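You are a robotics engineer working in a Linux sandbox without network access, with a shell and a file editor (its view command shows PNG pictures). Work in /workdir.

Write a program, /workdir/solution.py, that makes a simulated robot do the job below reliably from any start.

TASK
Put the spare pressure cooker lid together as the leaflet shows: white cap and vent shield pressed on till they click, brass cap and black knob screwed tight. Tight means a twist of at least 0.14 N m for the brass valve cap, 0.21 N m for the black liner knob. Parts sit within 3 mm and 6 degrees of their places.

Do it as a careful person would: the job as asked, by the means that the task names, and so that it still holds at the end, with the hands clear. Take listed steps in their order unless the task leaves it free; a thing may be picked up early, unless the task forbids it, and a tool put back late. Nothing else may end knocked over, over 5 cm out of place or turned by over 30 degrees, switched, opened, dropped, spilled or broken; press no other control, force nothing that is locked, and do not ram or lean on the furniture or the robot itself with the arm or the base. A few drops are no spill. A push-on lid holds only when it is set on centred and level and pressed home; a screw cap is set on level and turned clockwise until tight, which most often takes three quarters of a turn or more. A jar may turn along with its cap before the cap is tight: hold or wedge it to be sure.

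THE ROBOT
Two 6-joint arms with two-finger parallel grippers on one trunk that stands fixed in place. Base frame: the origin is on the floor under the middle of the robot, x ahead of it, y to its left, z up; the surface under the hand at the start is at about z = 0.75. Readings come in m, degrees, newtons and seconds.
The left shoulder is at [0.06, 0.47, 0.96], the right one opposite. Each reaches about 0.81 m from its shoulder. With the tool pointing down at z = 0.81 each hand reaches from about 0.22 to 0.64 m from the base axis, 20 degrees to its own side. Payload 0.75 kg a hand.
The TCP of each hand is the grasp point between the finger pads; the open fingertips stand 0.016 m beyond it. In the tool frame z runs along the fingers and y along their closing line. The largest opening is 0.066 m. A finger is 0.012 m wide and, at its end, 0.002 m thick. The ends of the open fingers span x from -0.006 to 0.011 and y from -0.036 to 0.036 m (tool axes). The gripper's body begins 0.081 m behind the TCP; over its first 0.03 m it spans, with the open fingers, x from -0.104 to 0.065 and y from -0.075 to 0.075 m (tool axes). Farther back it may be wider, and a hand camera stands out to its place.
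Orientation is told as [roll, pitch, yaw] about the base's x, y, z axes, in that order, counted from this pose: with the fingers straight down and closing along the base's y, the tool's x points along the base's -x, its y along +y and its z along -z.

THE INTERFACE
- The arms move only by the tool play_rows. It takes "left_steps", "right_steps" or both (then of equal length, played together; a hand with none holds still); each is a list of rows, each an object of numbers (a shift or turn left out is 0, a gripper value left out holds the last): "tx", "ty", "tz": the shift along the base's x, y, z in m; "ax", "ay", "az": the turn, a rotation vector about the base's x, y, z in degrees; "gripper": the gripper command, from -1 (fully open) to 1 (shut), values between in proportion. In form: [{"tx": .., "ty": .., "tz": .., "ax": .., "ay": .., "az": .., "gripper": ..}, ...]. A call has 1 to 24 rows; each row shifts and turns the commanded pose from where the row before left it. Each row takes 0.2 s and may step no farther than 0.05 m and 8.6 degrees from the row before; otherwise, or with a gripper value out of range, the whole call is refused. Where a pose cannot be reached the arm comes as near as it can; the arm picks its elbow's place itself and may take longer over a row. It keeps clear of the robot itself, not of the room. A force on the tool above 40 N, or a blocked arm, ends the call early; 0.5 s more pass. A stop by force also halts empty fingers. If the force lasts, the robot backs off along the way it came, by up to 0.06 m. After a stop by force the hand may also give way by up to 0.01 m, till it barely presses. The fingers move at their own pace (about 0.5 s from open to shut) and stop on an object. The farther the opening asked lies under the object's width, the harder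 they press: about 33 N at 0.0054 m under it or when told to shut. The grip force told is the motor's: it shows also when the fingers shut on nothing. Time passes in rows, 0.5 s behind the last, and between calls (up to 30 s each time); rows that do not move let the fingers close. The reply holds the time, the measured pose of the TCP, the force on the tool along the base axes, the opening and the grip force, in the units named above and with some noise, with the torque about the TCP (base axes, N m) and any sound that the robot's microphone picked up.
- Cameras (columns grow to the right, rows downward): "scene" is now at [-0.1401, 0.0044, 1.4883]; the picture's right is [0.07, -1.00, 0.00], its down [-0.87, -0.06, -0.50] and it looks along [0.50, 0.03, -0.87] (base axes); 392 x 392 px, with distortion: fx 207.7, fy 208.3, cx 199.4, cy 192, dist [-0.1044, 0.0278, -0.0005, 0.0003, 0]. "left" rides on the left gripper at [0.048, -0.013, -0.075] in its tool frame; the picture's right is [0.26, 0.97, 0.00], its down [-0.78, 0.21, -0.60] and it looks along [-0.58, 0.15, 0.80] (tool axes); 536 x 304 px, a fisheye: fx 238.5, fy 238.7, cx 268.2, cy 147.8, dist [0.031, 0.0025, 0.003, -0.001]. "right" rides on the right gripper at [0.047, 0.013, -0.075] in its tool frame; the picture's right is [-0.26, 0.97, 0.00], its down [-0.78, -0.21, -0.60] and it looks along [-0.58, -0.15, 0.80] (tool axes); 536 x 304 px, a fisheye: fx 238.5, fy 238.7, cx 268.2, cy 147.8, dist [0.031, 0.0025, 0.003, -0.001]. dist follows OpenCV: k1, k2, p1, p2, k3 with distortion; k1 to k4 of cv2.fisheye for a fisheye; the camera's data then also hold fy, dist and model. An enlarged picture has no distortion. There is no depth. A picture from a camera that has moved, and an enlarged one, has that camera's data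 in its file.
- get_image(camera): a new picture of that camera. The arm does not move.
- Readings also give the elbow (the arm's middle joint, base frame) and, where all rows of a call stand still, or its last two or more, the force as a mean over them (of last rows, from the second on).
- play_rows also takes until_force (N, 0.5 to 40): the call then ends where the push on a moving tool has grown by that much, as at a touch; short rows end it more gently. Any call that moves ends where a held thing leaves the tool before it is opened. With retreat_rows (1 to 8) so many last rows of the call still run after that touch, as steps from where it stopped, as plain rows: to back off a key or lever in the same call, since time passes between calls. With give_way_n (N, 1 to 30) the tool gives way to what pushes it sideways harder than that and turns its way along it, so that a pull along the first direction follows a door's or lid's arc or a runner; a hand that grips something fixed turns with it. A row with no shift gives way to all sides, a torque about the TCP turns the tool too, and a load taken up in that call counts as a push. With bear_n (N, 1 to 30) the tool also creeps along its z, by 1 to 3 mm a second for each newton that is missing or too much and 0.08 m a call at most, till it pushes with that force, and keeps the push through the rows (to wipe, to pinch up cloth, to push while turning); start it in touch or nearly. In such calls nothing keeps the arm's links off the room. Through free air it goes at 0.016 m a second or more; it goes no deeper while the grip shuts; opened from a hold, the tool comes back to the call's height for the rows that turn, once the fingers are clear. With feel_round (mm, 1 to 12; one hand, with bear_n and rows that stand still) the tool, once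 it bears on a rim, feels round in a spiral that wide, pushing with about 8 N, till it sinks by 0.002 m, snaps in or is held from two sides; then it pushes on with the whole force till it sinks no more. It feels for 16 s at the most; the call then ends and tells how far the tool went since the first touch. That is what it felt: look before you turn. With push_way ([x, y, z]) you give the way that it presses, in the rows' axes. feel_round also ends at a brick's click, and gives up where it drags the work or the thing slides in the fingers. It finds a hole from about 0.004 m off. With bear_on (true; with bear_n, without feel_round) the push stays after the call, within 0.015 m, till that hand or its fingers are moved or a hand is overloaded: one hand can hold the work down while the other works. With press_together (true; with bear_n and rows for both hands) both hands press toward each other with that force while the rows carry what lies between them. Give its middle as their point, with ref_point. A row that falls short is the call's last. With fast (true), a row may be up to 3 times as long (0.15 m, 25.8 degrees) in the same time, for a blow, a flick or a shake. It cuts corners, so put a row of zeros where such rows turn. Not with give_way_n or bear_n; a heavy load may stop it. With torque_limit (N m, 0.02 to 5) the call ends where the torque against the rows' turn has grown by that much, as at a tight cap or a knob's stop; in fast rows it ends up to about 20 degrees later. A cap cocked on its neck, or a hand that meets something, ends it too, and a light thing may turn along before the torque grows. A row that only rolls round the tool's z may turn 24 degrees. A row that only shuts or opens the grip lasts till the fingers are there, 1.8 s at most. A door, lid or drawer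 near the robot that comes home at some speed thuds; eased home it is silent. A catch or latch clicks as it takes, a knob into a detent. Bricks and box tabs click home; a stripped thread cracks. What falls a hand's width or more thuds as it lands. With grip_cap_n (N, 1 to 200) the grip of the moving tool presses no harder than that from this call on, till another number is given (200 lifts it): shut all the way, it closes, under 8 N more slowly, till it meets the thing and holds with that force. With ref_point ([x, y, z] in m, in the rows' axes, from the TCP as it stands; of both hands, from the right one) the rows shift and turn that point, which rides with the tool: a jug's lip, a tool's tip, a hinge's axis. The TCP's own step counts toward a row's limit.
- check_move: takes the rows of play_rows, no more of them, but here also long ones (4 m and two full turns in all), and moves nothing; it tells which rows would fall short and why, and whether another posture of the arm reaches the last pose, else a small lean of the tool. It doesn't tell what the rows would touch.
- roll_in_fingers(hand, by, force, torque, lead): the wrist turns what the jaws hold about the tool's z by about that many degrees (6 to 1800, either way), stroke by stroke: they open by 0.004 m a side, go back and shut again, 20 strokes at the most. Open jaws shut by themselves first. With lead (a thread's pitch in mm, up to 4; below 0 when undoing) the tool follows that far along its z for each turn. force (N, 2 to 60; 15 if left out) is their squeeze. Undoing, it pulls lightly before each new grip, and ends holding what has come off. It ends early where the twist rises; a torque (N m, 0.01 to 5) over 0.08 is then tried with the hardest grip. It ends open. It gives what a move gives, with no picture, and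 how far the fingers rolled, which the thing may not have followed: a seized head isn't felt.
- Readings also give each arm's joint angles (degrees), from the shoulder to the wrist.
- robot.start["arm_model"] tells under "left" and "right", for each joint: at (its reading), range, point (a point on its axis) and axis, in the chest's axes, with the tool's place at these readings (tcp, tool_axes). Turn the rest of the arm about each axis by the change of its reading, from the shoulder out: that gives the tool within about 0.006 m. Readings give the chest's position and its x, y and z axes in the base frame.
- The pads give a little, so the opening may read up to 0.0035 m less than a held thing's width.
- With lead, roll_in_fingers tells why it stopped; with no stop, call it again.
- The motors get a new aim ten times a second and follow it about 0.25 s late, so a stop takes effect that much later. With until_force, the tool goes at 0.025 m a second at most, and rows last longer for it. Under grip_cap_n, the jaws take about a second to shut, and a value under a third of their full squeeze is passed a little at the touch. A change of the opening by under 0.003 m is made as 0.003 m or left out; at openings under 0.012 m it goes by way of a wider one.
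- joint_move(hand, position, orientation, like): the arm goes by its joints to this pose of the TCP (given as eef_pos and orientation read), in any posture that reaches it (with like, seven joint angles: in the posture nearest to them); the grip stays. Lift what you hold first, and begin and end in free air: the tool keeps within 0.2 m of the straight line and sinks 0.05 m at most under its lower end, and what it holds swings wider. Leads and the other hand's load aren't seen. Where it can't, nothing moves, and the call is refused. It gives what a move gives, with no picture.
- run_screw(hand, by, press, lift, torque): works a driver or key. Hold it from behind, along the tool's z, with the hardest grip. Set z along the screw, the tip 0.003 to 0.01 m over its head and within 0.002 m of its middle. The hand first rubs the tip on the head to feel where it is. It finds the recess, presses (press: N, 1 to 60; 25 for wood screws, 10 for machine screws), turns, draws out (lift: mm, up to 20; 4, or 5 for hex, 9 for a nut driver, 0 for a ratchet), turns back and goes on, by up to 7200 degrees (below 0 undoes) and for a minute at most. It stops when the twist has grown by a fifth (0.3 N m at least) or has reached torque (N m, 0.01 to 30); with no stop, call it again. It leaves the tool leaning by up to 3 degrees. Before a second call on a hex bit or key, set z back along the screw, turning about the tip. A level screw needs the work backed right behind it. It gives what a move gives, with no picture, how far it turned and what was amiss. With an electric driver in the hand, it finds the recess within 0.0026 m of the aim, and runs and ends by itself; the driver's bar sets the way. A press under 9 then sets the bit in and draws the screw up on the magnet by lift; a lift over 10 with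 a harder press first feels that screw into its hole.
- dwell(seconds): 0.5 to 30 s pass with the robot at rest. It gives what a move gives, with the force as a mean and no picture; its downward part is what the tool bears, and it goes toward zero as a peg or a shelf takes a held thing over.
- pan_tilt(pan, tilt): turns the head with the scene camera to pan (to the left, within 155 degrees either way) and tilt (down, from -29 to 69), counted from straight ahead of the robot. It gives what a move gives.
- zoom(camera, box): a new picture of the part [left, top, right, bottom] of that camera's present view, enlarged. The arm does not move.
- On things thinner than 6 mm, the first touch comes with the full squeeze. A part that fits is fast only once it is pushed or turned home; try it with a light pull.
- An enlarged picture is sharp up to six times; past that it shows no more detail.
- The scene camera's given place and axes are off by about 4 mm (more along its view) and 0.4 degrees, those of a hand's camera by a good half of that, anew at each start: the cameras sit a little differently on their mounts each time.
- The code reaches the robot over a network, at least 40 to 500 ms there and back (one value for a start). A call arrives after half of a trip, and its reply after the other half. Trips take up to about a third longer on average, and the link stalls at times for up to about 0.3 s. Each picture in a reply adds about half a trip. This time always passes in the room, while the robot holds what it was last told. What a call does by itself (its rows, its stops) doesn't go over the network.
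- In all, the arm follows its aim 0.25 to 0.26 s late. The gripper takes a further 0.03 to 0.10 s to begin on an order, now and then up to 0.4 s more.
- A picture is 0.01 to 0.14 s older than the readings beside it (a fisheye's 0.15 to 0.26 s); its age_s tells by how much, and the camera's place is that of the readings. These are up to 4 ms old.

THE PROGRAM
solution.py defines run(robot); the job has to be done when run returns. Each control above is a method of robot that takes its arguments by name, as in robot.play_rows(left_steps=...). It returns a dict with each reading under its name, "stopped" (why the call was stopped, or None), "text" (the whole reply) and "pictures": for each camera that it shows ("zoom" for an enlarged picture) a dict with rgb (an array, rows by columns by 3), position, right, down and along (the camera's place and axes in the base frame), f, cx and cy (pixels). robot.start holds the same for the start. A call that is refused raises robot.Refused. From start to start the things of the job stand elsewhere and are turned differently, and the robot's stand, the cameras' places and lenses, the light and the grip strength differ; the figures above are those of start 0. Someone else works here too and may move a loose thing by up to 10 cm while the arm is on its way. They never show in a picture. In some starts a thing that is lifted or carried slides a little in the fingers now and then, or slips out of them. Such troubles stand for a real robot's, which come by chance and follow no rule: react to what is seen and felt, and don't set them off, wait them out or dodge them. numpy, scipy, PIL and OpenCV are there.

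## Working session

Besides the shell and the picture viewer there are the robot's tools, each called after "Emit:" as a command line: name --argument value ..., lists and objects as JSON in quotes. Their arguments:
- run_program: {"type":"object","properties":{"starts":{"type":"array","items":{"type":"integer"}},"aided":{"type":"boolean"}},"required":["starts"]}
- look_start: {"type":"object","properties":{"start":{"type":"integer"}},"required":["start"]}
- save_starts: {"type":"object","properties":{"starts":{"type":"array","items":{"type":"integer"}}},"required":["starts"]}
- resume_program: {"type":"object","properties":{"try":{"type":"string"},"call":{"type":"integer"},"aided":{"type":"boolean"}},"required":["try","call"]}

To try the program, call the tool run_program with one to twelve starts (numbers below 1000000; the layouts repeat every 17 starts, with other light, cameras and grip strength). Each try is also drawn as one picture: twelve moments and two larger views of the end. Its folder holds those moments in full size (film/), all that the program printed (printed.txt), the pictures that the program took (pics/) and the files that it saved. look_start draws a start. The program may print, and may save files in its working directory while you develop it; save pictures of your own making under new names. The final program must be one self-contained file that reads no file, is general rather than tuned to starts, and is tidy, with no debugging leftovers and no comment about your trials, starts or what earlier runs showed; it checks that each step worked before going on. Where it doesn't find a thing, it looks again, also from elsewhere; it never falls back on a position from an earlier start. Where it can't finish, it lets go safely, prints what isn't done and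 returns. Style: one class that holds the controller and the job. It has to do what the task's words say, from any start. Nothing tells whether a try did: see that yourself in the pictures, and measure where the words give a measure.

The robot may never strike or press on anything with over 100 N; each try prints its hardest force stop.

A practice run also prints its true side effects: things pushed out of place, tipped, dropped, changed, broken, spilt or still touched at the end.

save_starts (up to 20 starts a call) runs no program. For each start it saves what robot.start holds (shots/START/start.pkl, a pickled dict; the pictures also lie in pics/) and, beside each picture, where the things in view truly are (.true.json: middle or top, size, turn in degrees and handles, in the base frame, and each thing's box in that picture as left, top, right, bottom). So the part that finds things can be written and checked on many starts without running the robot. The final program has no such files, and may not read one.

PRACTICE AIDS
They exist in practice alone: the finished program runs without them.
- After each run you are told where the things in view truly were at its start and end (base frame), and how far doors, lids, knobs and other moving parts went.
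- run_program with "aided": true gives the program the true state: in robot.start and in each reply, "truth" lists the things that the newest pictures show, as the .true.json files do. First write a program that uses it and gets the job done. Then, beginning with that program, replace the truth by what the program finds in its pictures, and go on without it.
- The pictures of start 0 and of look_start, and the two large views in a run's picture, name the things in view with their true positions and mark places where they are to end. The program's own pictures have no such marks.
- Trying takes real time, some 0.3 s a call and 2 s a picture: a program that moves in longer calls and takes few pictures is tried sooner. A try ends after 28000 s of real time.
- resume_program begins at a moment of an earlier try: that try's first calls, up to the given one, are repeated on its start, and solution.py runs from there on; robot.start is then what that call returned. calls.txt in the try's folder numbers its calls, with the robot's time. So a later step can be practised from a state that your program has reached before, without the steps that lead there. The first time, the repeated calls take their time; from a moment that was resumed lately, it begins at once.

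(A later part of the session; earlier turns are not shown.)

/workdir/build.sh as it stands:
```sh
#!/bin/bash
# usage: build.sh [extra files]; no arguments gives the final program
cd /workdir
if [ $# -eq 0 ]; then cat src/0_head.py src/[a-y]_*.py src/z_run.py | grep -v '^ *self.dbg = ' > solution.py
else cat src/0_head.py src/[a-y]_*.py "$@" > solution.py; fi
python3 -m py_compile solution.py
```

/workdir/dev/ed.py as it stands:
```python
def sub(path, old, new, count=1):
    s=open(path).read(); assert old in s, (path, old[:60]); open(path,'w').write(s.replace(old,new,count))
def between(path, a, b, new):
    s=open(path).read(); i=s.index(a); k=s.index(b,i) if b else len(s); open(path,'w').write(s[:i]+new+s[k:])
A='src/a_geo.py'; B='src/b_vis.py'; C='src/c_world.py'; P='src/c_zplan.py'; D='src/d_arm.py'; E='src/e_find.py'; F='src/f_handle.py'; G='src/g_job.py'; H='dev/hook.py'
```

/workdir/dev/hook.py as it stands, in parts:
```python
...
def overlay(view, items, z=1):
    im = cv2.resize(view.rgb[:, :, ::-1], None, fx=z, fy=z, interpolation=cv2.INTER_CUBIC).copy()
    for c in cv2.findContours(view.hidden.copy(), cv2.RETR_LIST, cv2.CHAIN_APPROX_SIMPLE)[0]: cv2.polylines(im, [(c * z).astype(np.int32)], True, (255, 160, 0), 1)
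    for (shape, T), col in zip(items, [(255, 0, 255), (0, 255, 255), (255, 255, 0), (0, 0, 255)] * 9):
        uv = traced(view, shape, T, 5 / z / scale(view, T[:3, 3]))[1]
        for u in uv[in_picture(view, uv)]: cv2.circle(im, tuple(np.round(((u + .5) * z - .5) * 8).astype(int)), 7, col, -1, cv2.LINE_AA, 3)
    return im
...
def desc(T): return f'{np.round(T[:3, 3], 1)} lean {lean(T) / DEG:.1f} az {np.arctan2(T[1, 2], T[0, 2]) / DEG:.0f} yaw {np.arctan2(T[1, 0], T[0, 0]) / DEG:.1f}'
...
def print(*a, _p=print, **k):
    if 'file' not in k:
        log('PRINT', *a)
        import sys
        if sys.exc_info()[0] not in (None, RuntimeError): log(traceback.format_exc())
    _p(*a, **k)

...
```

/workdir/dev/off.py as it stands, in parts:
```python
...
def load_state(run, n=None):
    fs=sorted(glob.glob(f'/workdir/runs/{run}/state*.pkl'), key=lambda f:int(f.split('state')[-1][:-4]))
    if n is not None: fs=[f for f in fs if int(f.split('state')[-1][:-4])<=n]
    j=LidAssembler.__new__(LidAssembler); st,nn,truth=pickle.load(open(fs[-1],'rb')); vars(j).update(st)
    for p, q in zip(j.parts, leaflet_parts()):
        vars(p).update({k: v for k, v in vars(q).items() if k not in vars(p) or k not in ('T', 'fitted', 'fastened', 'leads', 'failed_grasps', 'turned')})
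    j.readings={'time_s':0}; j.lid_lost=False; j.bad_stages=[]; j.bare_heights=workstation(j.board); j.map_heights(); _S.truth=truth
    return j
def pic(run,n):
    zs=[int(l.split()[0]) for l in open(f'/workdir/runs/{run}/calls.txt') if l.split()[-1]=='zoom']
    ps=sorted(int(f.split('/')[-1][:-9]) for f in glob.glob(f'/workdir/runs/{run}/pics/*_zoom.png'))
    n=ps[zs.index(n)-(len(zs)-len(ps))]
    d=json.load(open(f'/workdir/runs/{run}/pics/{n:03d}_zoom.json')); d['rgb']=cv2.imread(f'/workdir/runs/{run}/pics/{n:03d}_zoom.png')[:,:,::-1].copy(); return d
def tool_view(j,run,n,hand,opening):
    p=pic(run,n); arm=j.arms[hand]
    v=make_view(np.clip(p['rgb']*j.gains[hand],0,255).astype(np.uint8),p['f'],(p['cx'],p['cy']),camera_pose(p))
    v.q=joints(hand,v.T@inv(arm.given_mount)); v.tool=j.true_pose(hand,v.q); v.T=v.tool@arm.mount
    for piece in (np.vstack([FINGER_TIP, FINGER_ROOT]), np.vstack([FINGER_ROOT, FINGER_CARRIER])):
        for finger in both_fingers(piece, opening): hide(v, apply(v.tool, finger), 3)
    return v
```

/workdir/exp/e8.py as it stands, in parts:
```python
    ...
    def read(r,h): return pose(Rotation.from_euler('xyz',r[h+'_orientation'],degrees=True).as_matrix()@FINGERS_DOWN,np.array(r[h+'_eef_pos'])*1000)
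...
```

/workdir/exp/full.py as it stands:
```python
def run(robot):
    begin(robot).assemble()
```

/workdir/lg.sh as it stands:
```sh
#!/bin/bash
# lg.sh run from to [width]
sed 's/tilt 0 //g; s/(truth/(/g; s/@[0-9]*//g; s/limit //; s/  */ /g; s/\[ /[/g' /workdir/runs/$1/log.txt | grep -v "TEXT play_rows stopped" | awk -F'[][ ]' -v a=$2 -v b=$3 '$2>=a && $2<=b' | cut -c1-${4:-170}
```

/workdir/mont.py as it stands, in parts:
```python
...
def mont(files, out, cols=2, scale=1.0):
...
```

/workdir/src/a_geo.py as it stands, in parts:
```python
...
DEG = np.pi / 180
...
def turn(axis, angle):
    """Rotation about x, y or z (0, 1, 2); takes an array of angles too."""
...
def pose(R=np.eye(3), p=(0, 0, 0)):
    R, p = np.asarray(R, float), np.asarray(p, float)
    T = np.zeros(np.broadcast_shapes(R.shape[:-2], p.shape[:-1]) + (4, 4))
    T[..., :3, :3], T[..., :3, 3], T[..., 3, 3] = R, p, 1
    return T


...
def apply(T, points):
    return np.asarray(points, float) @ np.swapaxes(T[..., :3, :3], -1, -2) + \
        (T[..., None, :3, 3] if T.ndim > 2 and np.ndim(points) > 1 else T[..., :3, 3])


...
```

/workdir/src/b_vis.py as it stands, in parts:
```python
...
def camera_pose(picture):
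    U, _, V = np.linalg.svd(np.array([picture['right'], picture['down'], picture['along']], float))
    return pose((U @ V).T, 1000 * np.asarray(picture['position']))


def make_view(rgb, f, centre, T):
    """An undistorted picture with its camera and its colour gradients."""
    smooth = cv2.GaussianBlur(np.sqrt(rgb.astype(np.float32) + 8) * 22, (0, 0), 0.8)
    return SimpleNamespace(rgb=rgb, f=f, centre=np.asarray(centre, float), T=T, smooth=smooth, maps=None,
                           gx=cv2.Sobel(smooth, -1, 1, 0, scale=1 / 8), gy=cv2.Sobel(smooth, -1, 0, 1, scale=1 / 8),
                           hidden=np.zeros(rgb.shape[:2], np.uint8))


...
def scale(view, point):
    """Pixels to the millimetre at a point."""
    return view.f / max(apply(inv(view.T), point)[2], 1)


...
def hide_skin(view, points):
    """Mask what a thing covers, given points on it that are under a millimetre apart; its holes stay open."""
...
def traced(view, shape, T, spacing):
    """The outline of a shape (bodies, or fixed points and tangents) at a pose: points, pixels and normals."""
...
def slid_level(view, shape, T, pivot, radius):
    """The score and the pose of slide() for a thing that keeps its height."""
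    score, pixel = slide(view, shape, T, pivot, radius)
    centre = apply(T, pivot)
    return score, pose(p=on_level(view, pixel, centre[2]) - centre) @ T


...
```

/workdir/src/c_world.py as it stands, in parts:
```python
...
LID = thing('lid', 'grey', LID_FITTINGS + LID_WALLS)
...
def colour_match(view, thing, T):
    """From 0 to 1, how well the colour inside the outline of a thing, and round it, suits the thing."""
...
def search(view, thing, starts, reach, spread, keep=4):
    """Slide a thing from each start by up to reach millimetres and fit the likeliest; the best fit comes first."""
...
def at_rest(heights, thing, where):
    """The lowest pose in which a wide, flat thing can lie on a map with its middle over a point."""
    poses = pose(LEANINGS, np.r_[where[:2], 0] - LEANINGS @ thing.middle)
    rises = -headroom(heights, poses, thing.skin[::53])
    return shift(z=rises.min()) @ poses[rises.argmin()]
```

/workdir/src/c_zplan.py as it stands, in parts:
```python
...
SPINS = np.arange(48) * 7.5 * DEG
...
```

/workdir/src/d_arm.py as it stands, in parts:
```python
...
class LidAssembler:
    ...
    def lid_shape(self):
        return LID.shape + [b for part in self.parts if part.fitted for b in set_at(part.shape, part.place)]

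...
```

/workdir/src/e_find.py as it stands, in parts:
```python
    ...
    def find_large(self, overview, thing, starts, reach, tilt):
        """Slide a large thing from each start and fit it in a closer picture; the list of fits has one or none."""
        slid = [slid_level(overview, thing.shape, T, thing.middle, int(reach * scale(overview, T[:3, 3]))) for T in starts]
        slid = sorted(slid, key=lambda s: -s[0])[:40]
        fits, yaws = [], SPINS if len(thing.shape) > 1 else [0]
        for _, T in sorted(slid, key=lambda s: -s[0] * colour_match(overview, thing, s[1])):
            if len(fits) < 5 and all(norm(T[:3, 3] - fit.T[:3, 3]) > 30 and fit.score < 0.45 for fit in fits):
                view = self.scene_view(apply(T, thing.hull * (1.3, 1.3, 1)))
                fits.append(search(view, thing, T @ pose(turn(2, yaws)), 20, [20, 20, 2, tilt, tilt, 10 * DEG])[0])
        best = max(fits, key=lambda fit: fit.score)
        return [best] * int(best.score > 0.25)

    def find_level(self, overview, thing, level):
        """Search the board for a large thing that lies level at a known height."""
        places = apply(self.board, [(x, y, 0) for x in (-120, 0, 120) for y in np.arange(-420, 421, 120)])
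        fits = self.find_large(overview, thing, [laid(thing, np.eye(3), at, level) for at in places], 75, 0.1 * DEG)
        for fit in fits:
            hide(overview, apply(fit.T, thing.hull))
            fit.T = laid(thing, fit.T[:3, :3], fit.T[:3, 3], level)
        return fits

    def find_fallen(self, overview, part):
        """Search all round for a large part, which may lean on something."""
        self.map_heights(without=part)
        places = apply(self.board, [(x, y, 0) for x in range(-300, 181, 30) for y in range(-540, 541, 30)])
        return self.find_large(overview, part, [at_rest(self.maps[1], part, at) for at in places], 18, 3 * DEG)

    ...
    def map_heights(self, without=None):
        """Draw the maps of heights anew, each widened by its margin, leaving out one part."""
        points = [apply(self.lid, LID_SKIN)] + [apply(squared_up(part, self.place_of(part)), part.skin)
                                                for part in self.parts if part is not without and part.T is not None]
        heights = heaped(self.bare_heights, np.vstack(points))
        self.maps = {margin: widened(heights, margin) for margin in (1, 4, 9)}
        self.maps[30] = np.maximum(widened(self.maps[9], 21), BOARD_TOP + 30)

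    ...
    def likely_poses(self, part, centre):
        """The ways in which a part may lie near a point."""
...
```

```bash
cd /workdir; cat > tmp/t_fallen.py <<'EOF'
exec(open('dev/off.py').read())
run='033_start76'
j=load_state(run,450)
plate=j.parts[6]
def sv(n):
    p=pic(run,n); v=make_view(np.clip(p['rgb']*j.gains['scene'],0,255).astype(np.uint8),p['f'],(p['cx'],p['cy']),camera_pose(p)); v.T=j.scene_fix@v.T; return v
ov=sv(595)
j.lid[:2,3]=(517.5,-80.4)
print('lid',desc(j.lid))
t=time.time()
j.map_heights(without=plate)
places = apply(j.board, [(x, y, 0) for x in range(-300, 181, 30) for y in range(-540, 541, 30)])
starts=[at_rest(j.maps[1], plate, at) for at in places]
print('starts',time.time()-t)
slid = [slid_level(ov, plate.shape, T, plate.middle, int(18 * scale(ov, T[:3, 3]))) for T in starts]
slid = sorted(slid, key=lambda s: -s[0])[:40]
slid=sorted(slid, key=lambda s: -s[0] * colour_match(ov, plate, s[1]))
for s,T in slid[:8]: print(round(s,3), round(colour_match(ov,plate,T),2), desc(T))
print(time.time()-t)
# close fit in the overview itself
fit=search(ov, plate, slid[0][1] @ pose(turn(2, SPINS)), 20, [20,20,2,3*DEG,3*DEG,10*DEG])[0]
print(fit.score, desc(fit.T))
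cv2.imwrite('tmp/fallen.png', overlay(ov,[(plate.shape,fit.T)]))
v=tool_view(j,run,593,'right',42.6)
t=time.time()
for c in (apply(fit.T,plate.middle), np.array([510,-300,775.])):
    ps=j.likely_poses(plate,c); print(len(ps))
    fits=search(v, plate, ps, 22, [20, 20, 4, 3*DEG, 3*DEG, 10 * DEG], 6)
    print([(round(f.score,2),desc(f.T)) for f in fits[:3]], time.time()-t)
    cv2.imwrite('tmp/fallen2.png', overlay(v,[(plate.shape,fits[0].T)])) if c[0]!=510 else 0
mont('tmp/m.png',2,1,['tmp/fallen.png','tmp/fallen2.png'])
EOF
sed -n 1,30p mont.py; python3 tmp/t_fallen.py
```

```text
import sys, cv2, numpy as np
def mont(files, out, cols=2, scale=1.0):
    ims=[cv2.imread(f) if isinstance(f,str) else f for f in files]
    ims=[cv2.resize(i,None,fx=scale,fy=scale,interpolation=cv2.INTER_CUBIC) for i in ims]
    h=max(i.shape[0] for i in ims); w=max(i.shape[1] for i in ims)
    rows=(len(ims)+cols-1)//cols
    M=np.zeros((rows*h,cols*w,3),np.uint8)
    for k,i in enumerate(ims):
        r,c=divmod(k,cols); M[r*h:r*h+i.shape[0],c*w:c*w+i.shape[1]]=i
        if isinstance(files[k],str): cv2.putText(M,files[k].split('/')[-1][:-4],(c*w+2,r*h+12),0,0.4,(0,255,255),1)
    cv2.imwrite(out,M)
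if __name__=='__main__':
    mont(sys.argv[4:], sys.argv[1], int(sys.argv[2]), float(sys.argv[3]))
lid [517.5 -80.4 796.8] lean 0.5 az 65 yaw 3.6
starts 2.900285482406616
0.248 0.88 [497.2 -72.2 831.2] lean 11.0 az 112 yaw 112.5
0.2 1.0 [ 518.5 -260.6  795.9] lean 19.0 az -90 yaw -90.0
0.186 0.96 [492.9 -73.7 832.5] lean 11.0 az 90 yaw 90.0
0.189 0.91 [500.4 -87.3 832. ] lean 3.0 az -135 yaw -135.0
0.173 0.95 [492.7 -78.8 832. ] lean 7.0 az -90 yaw -90.0
0.164 1.0 [ 517.2 -257.6  796.3] lean 24.0 az -90 yaw -90.0
0.161 1.0 [ 500.4 -256.7  795.3] lean 19.0 az -113 yaw -112.5
0.184 0.82 [673.3 -68.9 801.6] lean 24.0 az 0 yaw 0.0
3.8299005031585693
0.4087698870360163 [496.8 -71.1 831.3] lean 10.4 az 115 yaw -0.8
336
[(np.float64(0.31), '[517.  -91.8 832.8] lean 0.4 az -15 yaw 145.3'), (np.float64(0.3), '[512.4 -92.8 832.4] lean 5.0 az 20 yaw 23.8'), (np.float64(0.24), '[509.7 -94.7 833.1] lean 3.2 az 48 yaw 26.0')] 1.2197918891906738
144
[(np.float64(0.16), '[ 511.7 -298.6  762. ] lean 0.3 az -88 yaw 45.3'), (np.float64(0.16), '[ 510.1 -290.9  766.3] lean 3.0 az 21 yaw 39.2'), (np.float64(0.15), '[ 513.1 -287.6  766.5] lean 2.8 az 16 yaw 33.2')] 1.851606845855713[ WARN:0@6.381] global loadsave.cpp:275 findDecoder imread_('t'): can't open/read file: check file path/integrity
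[ WARN:0@6.382] global loadsave.cpp:275 findDecoder imread_('m'): can't open/read file: check file path/integrity
[ WARN:0@6.382] global loadsave.cpp:275 findDecoder imread_('p'): can't open/read file: check file path/integrity
[ WARN:0@6.382] global loadsave.cpp:275 findDecoder imread_('m'): can't open/read file: check file path/integrity
[ WARN:0@6.382] global loadsave.cpp:275 findDecoder imread_('p'): can't open/read file: check file path/integrity
[ WARN:0@6.382] global loadsave.cpp:275 findDecoder imread_('n'): can't open/read file: check file path/integrity
[ WARN:0@6.382] global loadsave.cpp:275 findDecoder imread_('g'): can't open/read file: check file path/integrity
Traceback (most recent call last):
  File "/workdir/tmp/t_fallen.py", line 31, in <module>
    mont('tmp/m.png',2,1,['tmp/fallen.png','tmp/fallen2.png'])
    ~~~~^^^^^^^^^^^^^^^^^^^^^^^^^^^^^^^^^^^^^^^^^^^^^^^^^^^^^^
  File "/workdir/mont.py", line 4, in mont
    ims=[cv2.resize(i,None,fx=scale,fy=scale,interpolation=cv2.INTER_CUBIC) for i in ims]
         ~~~~~~~~~~^^^^^^^^^^^^^^^^^^^^^^^^^^^^^^^^^^^^^^^^^^^^^^^^^^^^^^^^
cv2.error: OpenCV(4.12.0) :-1: error: (-5:Bad argument) in function 'resize'
> Overload resolution failed:
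>  - Argument 'fx' can not be treated as a double
>  - Argument 'fx' can not be treated as a double
```

```bash
cd /workdir; python3 - <<'EOF'
exec(open('dev/ed.py').read())
sub(E,'''"""Slide a large thing from each start and fit it in a closer picture; the list of fits has one or none."""''','''"""Slide a large thing from each start and fit the likeliest in closer pictures; the best fit comes first."""''')
sub(E,'''        best = max(fits, key=lambda fit: fit.score)
        return [best] * int(best.score > 0.25)
''','''        return sorted((fit for fit in fits if fit.score > 0.25), key=lambda fit: -fit.score)
''')
sub(E,'''for at in places], 75, 0.1 * DEG)
''','''for at in places], 75, 0.1 * DEG)[:1]
''')
sub(E,'''        self.map_heights(without=part)
        places = apply(self.board, [(x, y, 0) for x in range(-300''','''        self.map_heights(without=part)
        hide_skin(overview, traced(overview, self.lid_shape(), self.lid, 0.5)[0])
        places = apply(self.board, [(x, y, 0) for x in range(-300''')
EOF
grep -n "def outline" -A8 src/b_vis.py | head -12
./build.sh dev/hook.py exp/full.py
cat > tmp/t_fallen.py <<'EOF'
exec(open('dev/off.py').read())
run='033_start76'
j=load_state(run,450)
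plate=j.parts[6]
def sv(n):
    p=pic(run,n); v=make_view(np.clip(p['rgb']*j.gains['scene'],0,255).astype(np.uint8),p['f'],(p['cx'],p['cy']),camera_pose(p)); v.T=j.scene_fix@v.T; return v
ov=sv(595)
j.lid[:2,3]=(517.5,-80.4)
j.scene_view=lambda *a,**k: sv(595)
t=time.time()
fits=j.find_fallen(ov,plate)
for f in fits: print(round(f.score,2),desc(f.T))
print(time.time()-t)
cv2.imwrite('tmp/fallen.png', overlay(ov,[(plate.shape,f.T) for f in fits]))
v=tool_view(j,run,593,'right',42.6)
c=np.array([524,-266,795.])
ps=j.likely_poses(plate,c); print(len(ps))
fits=search(v, plate, ps, 22, [20, 20, 4, 3*DEG, 3*DEG, 10 * DEG], 6)
print([(round(f.score,2),desc(f.T)) for f in fits[:3]], time.time()-t)
cv2.imwrite('tmp/fallen2.png', overlay(v,[(plate.shape,fits[0].T)]))
mont(['tmp/fallen.png','tmp/fallen2.png'],'tmp/m.png',2,1)
EOF
python3 tmp/t_fallen.py
```

```text
37:def outline(shape, eye, spacing):
38-    """Points and tangents of the edges of a list of bodies that are seen from an eye."""
39-    points, tangents = [], []
40-    for b in shape:
41-        e = eye - b.at
42-        for k, (r, z, shows) in enumerate(b.profile):
43-            if int(shows) & (RIM | BROW):
44-                a = np.linspace(0, 2 * np.pi, int(np.clip(2 * np.pi * r / spacing, 12, 110)), endpoint=False)
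45-                if int(shows) & BROW:
0.57 [ 519.2 -260.2  795.7] lean 17.2 az -93 yaw 0.7
4.0859949588775635
288
[(np.float64(0.73), '[ 526.4 -263.3  786.7] lean 16.8 az -92 yaw 2.8'), (np.float64(0.72), '[ 526.3 -263.3  786.8] lean 16.8 az -92 yaw 2.8'), (np.float64(0.49), '[ 526.1 -263.4  787.2] lean 16.7 az -92 yaw 117.3')] 5.1050145626068115
```

```bash
cd /workdir; python3 - <<'EOF'
exec(open('dev/ed.py').read())
sub(E,'''traced(overview, self.lid_shape(), self.lid, 0.5)[0])''','''apply(self.lid, LID.skin))''')
EOF
./build.sh dev/hook.py exp/full.py; python3 tmp/t_fallen.py
```

```text
0.57 [ 519.2 -260.2  795.7] lean 17.2 az -93 yaw 0.7
4.017046928405762
288
[(np.float64(0.73), '[ 526.4 -263.3  786.7] lean 16.8 az -92 yaw 2.8'), (np.float64(0.72), '[ 526.3 -263.3  786.8] lean 16.8 az -92 yaw 2.8'), (np.float64(0.49), '[ 526.1 -263.4  787.2] lean 16.7 az -92 yaw 117.3')] 5.098595380783081
```

View /workdir/tmp/m.png

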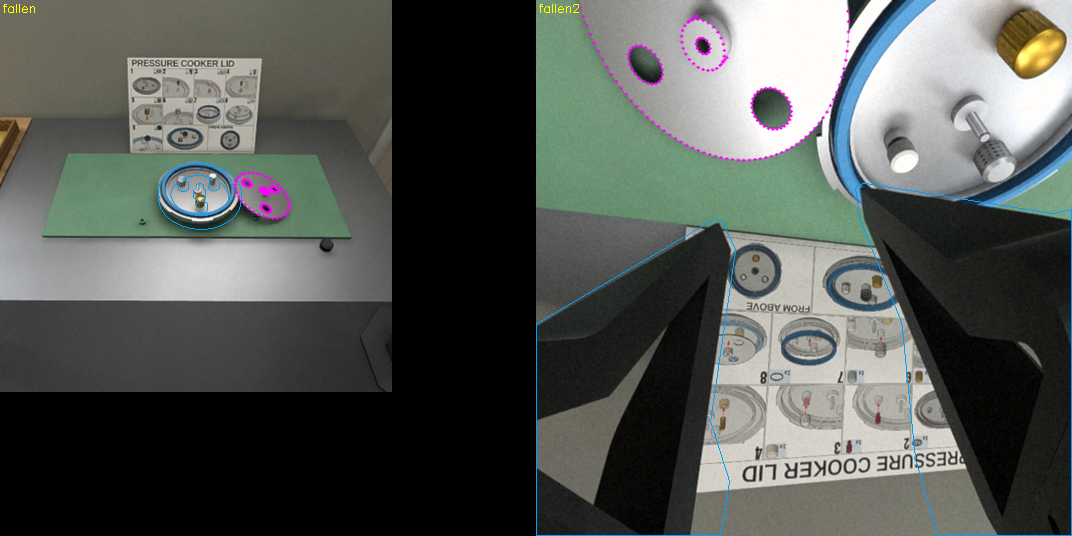

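Emit:
run_program --starts '[76,77,78,84,87,89,91,93,94,95,98,100]' --aided true

```text
start 76: the program ran to its end; ended at 1552 s after 772 calls; force stops 0; side effects: none; picture: runs/035_start76/film.png
truly, at the start (base frame, m): red float middle [0.337, 0.018, 0.762], turned -12.0 degrees; safety valve plunger middle [0.359, -0.123, 0.763], turned 50.0 degrees; blue sealing ring middle [0.598, 0.185, 0.772], turned 165.0 degrees; aluminum liner plate middle [0.61, -0.441, 0.771], turned 142.0 degrees; white float cap middle [0.396, -0.119, 0.769], turned -134.0 degrees; brass valve cap middle [0.371, -0.3, 0.763], turned 86.0 degrees; vent shield middle [0.43, -0.23, 0.774], turned -128.0 degrees; black liner knob middle [0.367, -0.411, 0.76], turned 7.0 degrees; spare cooker lid middle [0.538, -0.07, 0.797], turned -90.0 degrees; green prep board middle [0.563, -0.07, 0.762], turned -90.0 degrees
truly, at the end (base frame, m): red float middle [0.549, -0.126, 0.811], turned 9.0 degrees; safety valve plunger middle [0.465, -0.085, 0.811], turned 124.0 degrees; blue sealing ring middle [0.515, -0.081, 0.808], turned 124.0 degrees; aluminum liner plate middle [0.516, -0.081, 0.815], turned -86.0 degrees; white float cap middle [0.549, -0.126, 0.823], turned -78.0 degrees; brass valve cap middle [0.465, -0.085, 0.816], turned -16.0 degrees; vent shield middle [0.546, -0.036, 0.811], turned 161.0 degrees; black liner knob middle [0.517, -0.082, 0.834], turned -101.0 degrees; tray divider middle [0.373, 0.691, 0.788], turned -90.0 degrees; tray divider middle [0.338, 0.691, 0.788], turned -90.0 degrees; linen tray middle [0.583, 0.691, 0.775], turned -90.0 degrees
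white cap: the white cap sits badly in the fingers
The lid is put together.

start 77: the program ran to its end; ended at 1849 s after 922 calls; force stops 1, the hardest at 43 N; side effects: none; picture: runs/035_start77/film.png
truly, at the start (base frame, m): red float middle [0.355, 0.22, 0.762], turned -163.0 degrees; safety valve plunger middle [0.368, -0.183, 0.755], turned 87.0 degrees; blue sealing ring middle [0.558, 0.363, 0.772], turned -117.0 degrees; aluminum liner plate middle [0.608, -0.304, 0.771], turned 101.0 degrees; white float cap middle [0.401, 0.08, 0.769], turned 110.0 degrees; brass valve cap middle [0.356, 0.025, 0.764], turned 92.0 degrees; vent shield middle [0.357, -0.264, 0.762], turned -61.0 degrees; black liner knob middle [0.457, -0.167, 0.772], turned 141.0 degrees; spare cooker lid middle [0.538, 0.03, 0.797], turned -90.0 degrees; green prep board middle [0.563, 0.03, 0.762], turned -90.0 degrees
truly, at the end (base frame, m): red float middle [0.535, 0.002, 0.811], turned 94.0 degrees; safety valve plunger middle [0.456, 0.053, 0.811], turned -106.0 degrees; blue sealing ring middle [0.508, 0.051, 0.808], turned -91.0 degrees; aluminum liner plate middle [0.508, 0.05, 0.815], turned -93.0 degrees; white float cap middle [0.535, 0.002, 0.823], turned 38.0 degrees; brass valve cap middle [0.456, 0.052, 0.816], turned -18.0 degrees; vent shield middle [0.542, 0.092, 0.811], turned -32.0 degrees; black liner knob middle [0.508, 0.05, 0.834], turned 52.0 degrees; tray divider middle [0.373, 0.791, 0.788], turned -90.0 degrees; tray divider middle [0.338, 0.791, 0.788], turned -90.0 degrees
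brass cap: the brass cap is no longer where it was
brass cap: the brass cap is no longer where it was
vent shield: the vent shield did not click
The lid is put together.

start 78: the program ran to its end; ended at 1795 s after 855 calls; force stops 0; side effects: none; picture: runs/035_start78/film.png
truly, at the start (base frame, m): red float middle [0.373, -0.02, 0.756], turned 93.0 degrees; safety valve plunger middle [0.381, 0.039, 0.763], turned 77.0 degrees; blue sealing ring middle [0.569, 0.405, 0.772], turned -81.0 degrees; aluminum liner plate middle [0.642, -0.252, 0.771], turned -1.0 degrees; white float cap middle [0.415, 0.183, 0.769], turned 122.0 degrees; brass valve cap middle [0.36, 0.096, 0.763], turned -84.0 degrees; vent shield middle [0.342, -0.106, 0.762], turned 168.0 degrees; black liner knob middle [0.349, -0.295, 0.76], turned 152.0 degrees; spare cooker lid middle [0.538, 0.03, 0.797], turned -90.0 degrees; green prep board middle [0.563, 0.03, 0.762], turned -90.0 degrees
truly, at the end (base frame, m): red float middle [0.524, -0.019, 0.811], turned -117.0 degrees; safety valve plunger middle [0.457, 0.047, 0.811], turned 18.0 degrees; blue sealing ring middle [0.507, 0.034, 0.808], turned -169.0 degrees; aluminum liner plate middle [0.508, 0.034, 0.815], turned -104.0 degrees; white float cap middle [0.524, -0.019, 0.823], turned 31.0 degrees; brass valve cap middle [0.457, 0.047, 0.816], turned 41.0 degrees; vent shield middle [0.55, 0.067, 0.811], turned -178.0 degrees; black liner knob middle [0.507, 0.033, 0.834], turned -133.0 degrees; tray divider middle [0.373, 0.791, 0.788], turned -90.0 degrees; tray divider middle [0.338, 0.791, 0.788], turned -90.0 degrees
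brass cap: the brass cap is no longer where it was
brass cap: the lid is not where it was
The lid is put together.

start 84: the program ran to its end; ended at 1304 s after 735 calls; force stops 0; side effects: none; picture: runs/035_start84/film.png
truly, at the start (base frame, m): red float middle [0.36, -0.053, 0.762], turned 103.0 degrees; safety valve plunger middle [0.386, -0.269, 0.763], turned 148.0 degrees; blue sealing ring middle [0.599, 0.295, 0.772], turned 93.0 degrees; aluminum liner plate middle [0.683, -0.389, 0.771], turned -173.0 degrees; white float cap middle [0.381, -0.017, 0.757], turned 171.0 degrees; brass valve cap middle [0.455, -0.372, 0.776], turned 113.0 degrees; vent shield middle [0.366, -0.317, 0.763], turned 86.0 degrees; black liner knob middle [0.435, -0.501, 0.767], turned 106.0 degrees; spare cooker lid middle [0.538, -0.07, 0.797], turned -90.0 degrees; green prep board middle [0.563, -0.07, 0.762], turned -90.0 degrees
truly, at the end (base frame, m): red float middle [0.553, -0.129, 0.811], turned 146.0 degrees; safety valve plunger middle [0.469, -0.088, 0.811], turned -98.0 degrees; blue sealing ring middle [0.52, -0.085, 0.808], turned 28.0 degrees; aluminum liner plate middle [0.52, -0.085, 0.815], turned -86.0 degrees; white float cap middle [0.553, -0.129, 0.823], turned -147.0 degrees; brass valve cap middle [0.469, -0.088, 0.816], turned -132.0 degrees; vent shield middle [0.55, -0.039, 0.811], turned -124.0 degrees; black liner knob middle [0.521, -0.085, 0.834], turned -117.0 degrees; tray divider middle [0.373, 0.691, 0.788], turned -90.0 degrees; tray divider middle [0.338, 0.691, 0.788], turned -90.0 degrees; linen tray middle [0.583, 0.691, 0.775], turned -90.0 degrees
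The lid is put together.

start 87: the program ran to its end; ended at 1897 s after 844 calls; force stops 0; side effects: none; picture: runs/035_start87/film.png
truly, at the start (base frame, m): red float middle [0.341, 0.161, 0.762], turned 95.0 degrees; safety valve plunger middle [0.423, -0.325, 0.775], turned 126.0 degrees; blue sealing ring middle [0.661, 0.367, 0.772], turned 90.0 degrees; aluminum liner plate middle [0.585, -0.216, 0.771], turned -82.0 degrees; white float cap middle [0.355, 0.26, 0.757], turned -56.0 degrees; brass valve cap middle [0.36, -0.128, 0.763], turned 89.0 degrees; vent shield middle [0.379, -0.364, 0.762], turned 127.0 degrees; black liner knob middle [0.444, -0.44, 0.76], turned 176.0 degrees; spare cooker lid middle [0.538, 0.03, 0.797], turned -90.0 degrees; green prep board middle [0.563, 0.03, 0.762], turned -90.0 degrees
truly, at the end (base frame, m): red float middle [0.536, -0.014, 0.811], turned 39.0 degrees; safety valve plunger middle [0.463, 0.045, 0.811], turned 46.0 degrees; blue sealing ring middle [0.514, 0.038, 0.808], turned 36.0 degrees; aluminum liner plate middle [0.514, 0.037, 0.815], turned -99.0 degrees; white float cap middle [0.536, -0.014, 0.823], turned 67.0 degrees; brass valve cap middle [0.463, 0.045, 0.816], turned -74.0 degrees; vent shield middle [0.553, 0.075, 0.811], turned -119.0 degrees; black liner knob middle [0.514, 0.037, 0.834], turned -2.0 degrees; tray divider middle [0.373, 0.791, 0.788], turned -90.0 degrees; tray divider middle [0.338, 0.791, 0.788], turned -90.0 degrees
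The lid is put together.

start 89: the program ran to its end; ended at 1945 s after 927 calls; force stops 0; side effects: none; picture: runs/035_start89/film.png
truly, at the start (base frame, m): red float middle [0.411, 0.046, 0.762], turned 73.0 degrees; safety valve plunger middle [0.413, -0.203, 0.763], turned 166.0 degrees; blue sealing ring middle [0.573, 0.381, 0.772], turned -168.0 degrees; aluminum liner plate middle [0.634, -0.225, 0.771], turned -103.0 degrees; white float cap middle [0.412, 0.142, 0.757], turned 62.0 degrees; brass valve cap middle [0.452, -0.33, 0.776], turned 103.0 degrees; vent shield middle [0.449, -0.239, 0.774], turned -102.0 degrees; black liner knob middle [0.412, -0.092, 0.76], turned -157.0 degrees; spare cooker lid middle [0.588, 0.08, 0.797], turned -90.0 degrees; green prep board middle [0.613, 0.08, 0.762], turned -90.0 degrees
truly, at the end (base frame, m): red float middle [0.551, 0.027, 0.811], turned 12.0 degrees; safety valve plunger middle [0.504, 0.108, 0.811], turned -142.0 degrees; blue sealing ring middle [0.548, 0.082, 0.808], turned -139.0 degrees; aluminum liner plate middle [0.549, 0.082, 0.815], turned -120.0 degrees; white float cap middle [0.551, 0.027, 0.823], turned -37.0 degrees; brass valve cap middle [0.503, 0.107, 0.816], turned 14.0 degrees; vent shield middle [0.598, 0.104, 0.811], turned -39.0 degrees; black liner knob middle [0.548, 0.081, 0.834], turned 173.0 degrees; tray divider middle [0.388, 0.841, 0.788], turned -90.0 degrees; tray divider middle [0.423, 0.841, 0.788], turned -90.0 degrees
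vent shield: the vent shield is no longer where it was
The lid is put together.

start 91: the program ran to its end; ended at 1398 s after 779 calls; force stops 0; side effects: none; picture: runs/035_start91/film.png
truly, at the start (base frame, m): red float middle [0.402, 0.234, 0.774], turned 127.0 degrees; safety valve plunger middle [0.5, -0.309, 0.775], turned 164.0 degrees; blue sealing ring middle [0.587, 0.192, 0.772], turned 91.0 degrees; aluminum liner plate middle [0.601, -0.456, 0.771], turned 33.0 degrees; white float cap middle [0.394, -0.069, 0.769], turned -85.0 degrees; brass valve cap middle [0.345, -0.295, 0.764], turned 18.0 degrees; vent shield middle [0.338, -0.092, 0.762], turned 48.0 degrees; black liner knob middle [0.496, -0.213, 0.772], turned 171.0 degrees; spare cooker lid middle [0.538, -0.07, 0.797], turned -90.0 degrees; green prep board middle [0.563, -0.07, 0.762], turned -90.0 degrees
truly, at the end (base frame, m): red float middle [0.557, -0.116, 0.811], turned 54.0 degrees; safety valve plunger middle [0.469, -0.082, 0.811], turned 132.0 degrees; blue sealing ring middle [0.52, -0.075, 0.808], turned 54.0 degrees; aluminum liner plate middle [0.521, -0.075, 0.815], turned -81.0 degrees; white float cap middle [0.557, -0.116, 0.823], turned -30.0 degrees; brass valve cap middle [0.469, -0.082, 0.816], turned 146.0 degrees; vent shield middle [0.546, -0.027, 0.811], turned 110.0 degrees; black liner knob middle [0.52, -0.075, 0.834], turned 149.0 degrees; tray divider middle [0.373, 0.691, 0.788], turned -90.0 degrees; tray divider middle [0.338, 0.691, 0.788], turned -90.0 degrees; linen tray middle [0.583, 0.691, 0.775], turned -90.0 degrees
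sealing ring: the sealing ring is no longer where it was
black knob: the black knob is no longer where it was
The lid is put together.

start 93: the program ran to its end; ended at 1459 s after 799 calls; force stops 0; side effects: none; picture: runs/035_start93/film.png
truly, at the start (base frame, m): red float middle [0.337, 0.018, 0.762], turned -12.0 degrees; safety valve plunger middle [0.359, -0.123, 0.763], turned 50.0 degrees; blue sealing ring middle [0.598, 0.185, 0.772], turned 165.0 degrees; aluminum liner plate middle [0.61, -0.441, 0.771], turned 142.0 degrees; white float cap middle [0.396, -0.119, 0.769], turned -134.0 degrees; brass valve cap middle [0.371, -0.3, 0.763], turned 86.0 degrees; vent shield middle [0.43, -0.23, 0.774], turned -128.0 degrees; black liner knob middle [0.367, -0.411, 0.76], turned 7.0 degrees; spare cooker lid middle [0.538, -0.07, 0.797], turned -90.0 degrees; green prep board middle [0.563, -0.07, 0.762], turned -90.0 degrees
truly, at the end (base frame, m): red float middle [0.55, -0.138, 0.811], turned 8.0 degrees; safety valve plunger middle [0.471, -0.088, 0.811], turned 118.0 degrees; blue sealing ring middle [0.522, -0.091, 0.808], turned 121.0 degrees; aluminum liner plate middle [0.522, -0.091, 0.815], turned -92.0 degrees; white float cap middle [0.55, -0.138, 0.823], turned -99.0 degrees; brass valve cap middle [0.471, -0.088, 0.816], turned -23.0 degrees; vent shield middle [0.557, -0.049, 0.811], turned -71.0 degrees; black liner knob middle [0.523, -0.091, 0.834], turned 113.0 degrees; tray divider middle [0.373, 0.691, 0.788], turned -90.0 degrees; tray divider middle [0.338, 0.691, 0.788], turned -90.0 degrees; linen tray middle [0.583, 0.691, 0.775], turned -90.0 degrees
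The lid is put together.

start 94: the program ran to its end; ended at 1756 s after 964 calls; force stops 0; side effects: none; picture: runs/035_start94/film.png
truly, at the start (base frame, m): red float middle [0.355, 0.22, 0.762], turned -163.0 degrees; safety valve plunger middle [0.368, -0.183, 0.755], turned 87.0 degrees; blue sealing ring middle [0.558, 0.363, 0.772], turned -117.0 degrees; aluminum liner plate middle [0.608, -0.304, 0.771], turned 101.0 degrees; white float cap middle [0.401, 0.08, 0.769], turned 110.0 degrees; brass valve cap middle [0.356, 0.025, 0.764], turned 92.0 degrees; vent shield middle [0.357, -0.264, 0.762], turned -61.0 degrees; black liner knob middle [0.457, -0.167, 0.772], turned 141.0 degrees; spare cooker lid middle [0.538, 0.03, 0.797], turned -90.0 degrees; green prep board middle [0.563, 0.03, 0.762], turned -90.0 degrees
truly, at the end (base frame, m): red float middle [0.523, -0.013, 0.811], turned 89.0 degrees; safety valve plunger middle [0.453, 0.049, 0.811], turned -2.0 degrees; blue sealing ring middle [0.503, 0.039, 0.808], turned -86.0 degrees; aluminum liner plate middle [0.504, 0.038, 0.815], turned -101.0 degrees; white float cap middle [0.523, -0.013, 0.823], turned 33.0 degrees; brass valve cap middle [0.452, 0.048, 0.816], turned -163.0 degrees; vent shield middle [0.544, 0.074, 0.811], turned 28.0 degrees; black liner knob middle [0.503, 0.038, 0.834], turned 58.0 degrees; tray divider middle [0.373, 0.791, 0.788], turned -90.0 degrees; tray divider middle [0.338, 0.791, 0.788], turned -90.0 degrees
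brass cap: the brass cap is no longer where it was
liner plate: the left arm was stopped: stopped in row 15 (left hand): the held thing left the tool; the commanded pose is now the measured one
The lid is put together.

start 95: the program ran to its end; ended at 1868 s after 911 calls; force stops 0; side effects: none; picture: runs/035_start95/film.png
truly, at the start (base frame, m): red float middle [0.373, -0.02, 0.756], turned 93.0 degrees; safety valve plunger middle [0.381, 0.039, 0.763], turned 77.0 degrees; blue sealing ring middle [0.569, 0.405, 0.772], turned -81.0 degrees; aluminum liner plate middle [0.642, -0.252, 0.771], turned -1.0 degrees; white float cap middle [0.415, 0.183, 0.769], turned 122.0 degrees; brass valve cap middle [0.36, 0.096, 0.763], turned -84.0 degrees; vent shield middle [0.342, -0.106, 0.762], turned 168.0 degrees; black liner knob middle [0.349, -0.295, 0.76], turned 152.0 degrees; spare cooker lid middle [0.538, 0.03, 0.797], turned -90.0 degrees; green prep board middle [0.563, 0.03, 0.762], turned -90.0 degrees
truly, at the end (base frame, m): red float middle [0.531, -0.01, 0.811], turned -132.0 degrees; safety valve plunger middle [0.46, 0.052, 0.811], turned 22.0 degrees; blue sealing ring middle [0.51, 0.042, 0.808], turned 177.0 degrees; aluminum liner plate middle [0.511, 0.042, 0.815], turned -100.0 degrees; white float cap middle [0.531, -0.01, 0.823], turned 36.0 degrees; brass valve cap middle [0.46, 0.052, 0.816], turned 109.0 degrees; vent shield middle [0.551, 0.078, 0.811], turned 170.0 degrees; black liner knob middle [0.511, 0.041, 0.834], turned -146.0 degrees; tray divider middle [0.373, 0.791, 0.788], turned -90.0 degrees; tray divider middle [0.338, 0.791, 0.788], turned -90.0 degrees
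brass cap: the brass cap is no longer where it was
liner plate: the liner plate is no longer where it was
liner plate: the fingers do not get round the liner plate
The lid is put together.

start 98: the program ran to its end; ended at 1579 s after 897 calls; force stops 0; side effects: none; picture: runs/035_start98/film.png
truly, at the start (base frame, m): red float middle [0.402, 0.014, 0.774], turned -37.0 degrees; safety valve plunger middle [0.355, -0.053, 0.763], turned 103.0 degrees; blue sealing ring middle [0.618, 0.403, 0.772], turned 67.0 degrees; aluminum liner plate middle [0.592, -0.196, 0.771], turned -12.0 degrees; white float cap middle [0.363, 0.289, 0.757], turned 166.0 degrees; brass valve cap middle [0.411, -0.209, 0.776], turned 144.0 degrees; vent shield middle [0.435, -0.284, 0.774], turned -22.0 degrees; black liner knob middle [0.355, -0.104, 0.76], turned 43.0 degrees; spare cooker lid middle [0.538, 0.03, 0.797], turned -90.0 degrees; green prep board middle [0.563, 0.03, 0.762], turned -90.0 degrees
truly, at the end (base frame, m): red float middle [0.557, 0.001, 0.811], turned -8.0 degrees; safety valve plunger middle [0.473, 0.042, 0.811], turned 108.0 degrees; blue sealing ring middle [0.525, 0.045, 0.808], turned -5.0 degrees; aluminum liner plate middle [0.525, 0.045, 0.815], turned -87.0 degrees; white float cap middle [0.557, 0.001, 0.823], turned -171.0 degrees; brass valve cap middle [0.472, 0.042, 0.816], turned -123.0 degrees; vent shield middle [0.554, 0.091, 0.811], turned 49.0 degrees; black liner knob middle [0.524, 0.045, 0.834], turned 32.0 degrees; tray divider middle [0.373, 0.791, 0.788], turned -90.0 degrees; tray divider middle [0.338, 0.791, 0.788], turned -90.0 degrees
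The lid is put together.

start 100: the program ran to its end; ended at 3079 s after 1530 calls; force stops 0; side effects: none; picture: runs/035_start100/film.png
truly, at the start (base frame, m): red float middle [0.374, -0.076, 0.762], turned 112.0 degrees; safety valve plunger middle [0.352, 0.006, 0.763], turned -178.0 degrees; blue sealing ring middle [0.608, 0.349, 0.772], turned -175.0 degrees; aluminum liner plate middle [0.576, -0.344, 0.771], turned 36.0 degrees; white float cap middle [0.453, 0.289, 0.769], turned 69.0 degrees; brass valve cap middle [0.36, -0.264, 0.763], turned -84.0 degrees; vent shield middle [0.427, -0.191, 0.774], turned -31.0 degrees; black liner knob middle [0.354, -0.187, 0.76], turned 62.0 degrees; spare cooker lid middle [0.538, 0.03, 0.797], turned -90.0 degrees; green prep board middle [0.563, 0.03, 0.762], turned -90.0 degrees
truly, at the end (base frame, m): red float middle [0.543, -0.017, 0.811], turned 157.0 degrees; safety valve plunger middle [0.469, 0.041, 0.811], turned 140.0 degrees; blue sealing ring middle [0.52, 0.033, 0.808], turned 117.0 degrees; aluminum liner plate middle [0.521, 0.034, 0.815], turned -99.0 degrees; white float cap middle [0.543, -0.017, 0.823], turned -31.0 degrees; brass valve cap middle [0.469, 0.041, 0.816], turned 84.0 degrees; vent shield middle [0.559, 0.072, 0.811], turned 39.0 degrees; black liner knob middle [0.524, 0.07, 0.825], turned 133.0 degrees; tray divider middle [0.373, 0.791, 0.788], turned -90.0 degrees; tray divider middle [0.338, 0.791, 0.788], turned -90.0 degrees
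brass cap: the lid is not where it was
black knob: the black knob is no longer where it was
black knob: the black knob is not to be found
black knob: the black knob is not to be found
black knob: the black knob is not to be found
black knob: the black knob is not to be found
black knob: the black knob is not to be found
black knob: the black knob is not to be found
black knob: the black knob is not to be found
the black knob could not be fitted
Not fitted: black knob
```

```bash
cd /workdir; grep -n "PRINT\|FITTED" runs/035_start100/log.txt | cut -c1-150; ./lg.sh 035_start100 680 860 200 | tail -n +1 | head -120
```

```text
43:[125 250s] FITTED red float real 272
74:[171 324s] FITTED white cap real 364
111:[227 402s] FITTED plunger real 457
204:[364 679s] PRINT brass cap: the lid is not where it was
244:[432 793s] FITTED brass cap real 932
297:[504 916s] FITTED vent shield real 1071
321:[544 977s] FITTED sealing ring real 1157
393:[672 1178s] FITTED liner plate real 1407
421:[725 1268s] PRINT black knob: the black knob is no longer where it was
462:[838 1504s] PRINT black knob: the black knob is not to be found
498:[953 1766s] PRINT black knob: the black knob is not to be found
530:[1063 2015s] PRINT black knob: the black knob is not to be found
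566:[1189 2322s] PRINT black knob: the black knob is not to be found
603:[1301 2557s] PRINT black knob: the black knob is not to be found
633:[1410 2815s] PRINT black knob: the black knob is not to be found
668:[1526 3070s] PRINT black knob: the black knob is not to be found
669:[1526 3070s] PRINT the black knob could not be fitted
671:[1530 3078s] PRINT Not fitted: black knob
[681 1200s] loose 0.63 [0.05 0.65 0.31 0.14 -0.04 -0.01]
[683 1202s] loose 0.66 [0.01 -0.35 0.06 0. -0.14 -0.02]
[684 1204s] settle 1x [0.89 0.32 0.58 0.06 -0.24 0.33]
[686 1207s] settle 1x [-0.12 -0.03 0.69 -0.14 -0.08 -0.04]
[687 1208s] fingers 0.0 -> 30.7 F 26.1
[689 1210s] held 0.61 [-0.51 -0.1 -0.41 -0.01 -0.08 -0. ]
[693 1218s] held 0.65 [0.12 -0.01 0.01 -0.01 0.03 0. ]
[694 1218s] lidfit 0.54 [-2.6 0.19 1.39 0.11 0.93 0.08]
[700 1228s] settle 6x [-0.86 0.1 -0.57 -0.13 -0.03 -0.16]
[701 1228s] held 0.65 [0. 0.01 -0.01 0.01 -0. -0.01]
[702 1228s] lidfit 0.55 [0.22 0.09 -0.15 -0.03 0.05 0.03]
[710 1240s] settle 8x [-0.29 -0.46 1.19 0.05 0.08 0.6 ]
[711 1241s] lower to 1.6 push 0 -> 0.9 [-0.2 0.3 0.9 -0.1 0.2 -0.4] F [-7.5 -8.3 1.6] M [0.17 -0.09 0.01]
[712 1242s] lower to -0.9 push 0 -> 0.1 [-0.1 0.5 0.1 -0.1 0. -0.1] F [4.3 5.2 6.3] M [-0.21 0.35 -0.01]
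[713 1244s] lower to -3.4 push 0 -> 0.1 [0. 0.6 0.1 0.1 0.1 -0.2] F [-3. -2.4 5.2] M [-0.04 -0.06 -0.07]
[714 1245s] lower to -5.9 push 0 -> 0.0 [0.1 0.6 0. 0.1 0.1 0.1] F [-2.1 -0.6 8.6] M [-0.31 0.18 -0.05]
[715 1246s] STOPPED play_rows stopped in row 3 (right hand): the torque grew by the amount asked; the commanded pose is now the measured one
[715 1246s] TWIST 25 True push 5 total 1 F [5.7 6.9 0.7] M [-0.35 0.07 -0.05] q [49. 53. 52. -5. 40. 7.] ( [521. 34. 842.] yaw 141.0 ) ( [521. 34. 797.] yaw -99.0 )
[716 1248s] lower to 0.0 push 0 -> 6.3 [1.4 2.3 6.3 0.3 -0.2 0.2] F [-3.1 -3.3 -0.9] M [-0.23 0.11 0. ]
[717 1249s] fingers 48.0 -> 47.9 F 0.1
[719 1252s] fingers 48.0 -> 47.9 F 0.1
[725 1268s] loose 0.00 [-1.15 -1.71 -0.62 0.08 -0.03 -0.01]
[725 1268s] PRINT black knob: the black knob is no longer where it was
[725 1268s] RECOVER
[729 1272s] lidfit 0.52 [1.05 -0.27 -0.94 0.1 -0.86 0.52]
[729 1272s] SITS black knob inf score 0.11 col 0.22 [0. 0. 5.5 0. 0.1 0. ] ( [524. 70. 825.] tilt 90 yaw 133.0 ) ( [520. 33. 797.] yaw -99.0 )
[731 1278s] lidfit 0.53 [-2.62 -1.17 0.31 -0.49 0.59 -0.16]
[731 1278s] SITS black knob inf score 0.09 col 0.53 [0.1 0. 3.5 -0.2 0.4 -0. ] ( [524. 70. 825.] tilt 90 yaw 133.0 ) ( [520. 33. 797.] yaw -99.0 )
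[733 1281s] lidfit 0.54 [-0.27 0.46 -0.08 0.06 0.11 -0.11]
[733 1281s] SITS black knob inf score 0.09 col 0.53 [0.1 0.1 3.6 -0.2 0.3 0. ] ( [524. 70. 825.] tilt 90 yaw 133.0 ) ( [520. 33. 797.] yaw -99.0 )
[735 1284s] inspect black knob False ( [524. 70. 825.] tilt 90 yaw 133.0 )
[746 1291s] leads [('black knob', [(0.67, array([536., 65., 812.])), (0.18, array([513., -576., 766.]))])]
[751 1304s] inspect black knob False ( [524. 70. 825.] tilt 90 yaw 133.0 )
[755 1317s] inspect black knob False ( [524. 70. 825.] tilt 90 yaw 133.0 )
[758 1325s] inspect black knob False ( [524. 70. 825.] tilt 90 yaw 133.0 )
[768 1331s] leads [('black knob', [(0.65, array([536., 65., 812.])), (0.16, array([512., -576., 766.]))])]
[773 1345s] inspect black knob False ( [524. 70. 825.] tilt 90 yaw 133.0 )
[777 1357s] inspect black knob False ( [524. 70. 825.] tilt 90 yaw 133.0 )
[780 1366s] inspect black knob False ( [524. 70. 825.] tilt 90 yaw 133.0 )
[780 1366s] SWEEP black knob
[783 1374s] leads [('black knob', [(0.31, array([542., 72., 812.]))])]
[785 1378s] inspect black knob False ( [524. 70. 825.] tilt 90 yaw 133.0 )
[790 1392s] leads [('black knob', [(0.48, array([538., 62., 812.]))])]
[794 1400s] inspect black knob False ( [524. 70. 825.] tilt 90 yaw 133.0 )
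[796 1405s] leads [('black knob', [(0.54, array([552., 56., 812.]))])]
[800 1414s] inspect black knob False ( [524. 70. 825.] tilt 90 yaw 133.0 )
[802 1418s] leads [('black knob', [(0.41, array([536., 44., 806.])), (0.32, array([535., 53., 812.]))])]
[804 1422s] inspect black knob False ( [524. 70. 825.] tilt 90 yaw 133.0 )
[806 1425s] leads [('black knob', [])]
[808 1430s] leads [('black knob', [(0.6, array([631., 37., 778.])), (0.13, array([543., -71., 778.]))])]
[810 1435s] inspect black knob False ( [524. 70. 825.] tilt 90 yaw 133.0 )
[813 1442s] leads [('black knob', [(0.12, array([402., 403., 778.]))])]
[815 1446s] leads [('black knob', [(0.15, array([562., -68., 778.]))])]
[817 1451s] leads [('black knob', [])]
[822 1466s] leads [('black knob', [])]
[824 1470s] leads [('black knob', [])]
[826 1475s] leads [('black knob', [])]
[828 1480s] leads [('black knob', [])]
[831 1489s] leads [('black knob', [(0.4, array([382., -369., 766.])), (0.15, array([409., 83., 778.]))])]
[834 1498s] inspect black knob False ( [524. 70. 825.] tilt 90 yaw 133.0 )
[836 1501s] leads [('black knob', [])]
[838 1504s] leads [('black knob', [])]
[838 1504s] SWEPT False
[838 1504s] PRINT black knob: the black knob is not to be found
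[838 1504s] RECOVER
[852 1515s] leads [('black knob', [(0.67, array([536., 65., 812.])), (0.16, array([513., -576., 766.]))])]
[857 1529s] inspect black knob False ( [524. 70. 825.] tilt 90 yaw 133.0 )
```

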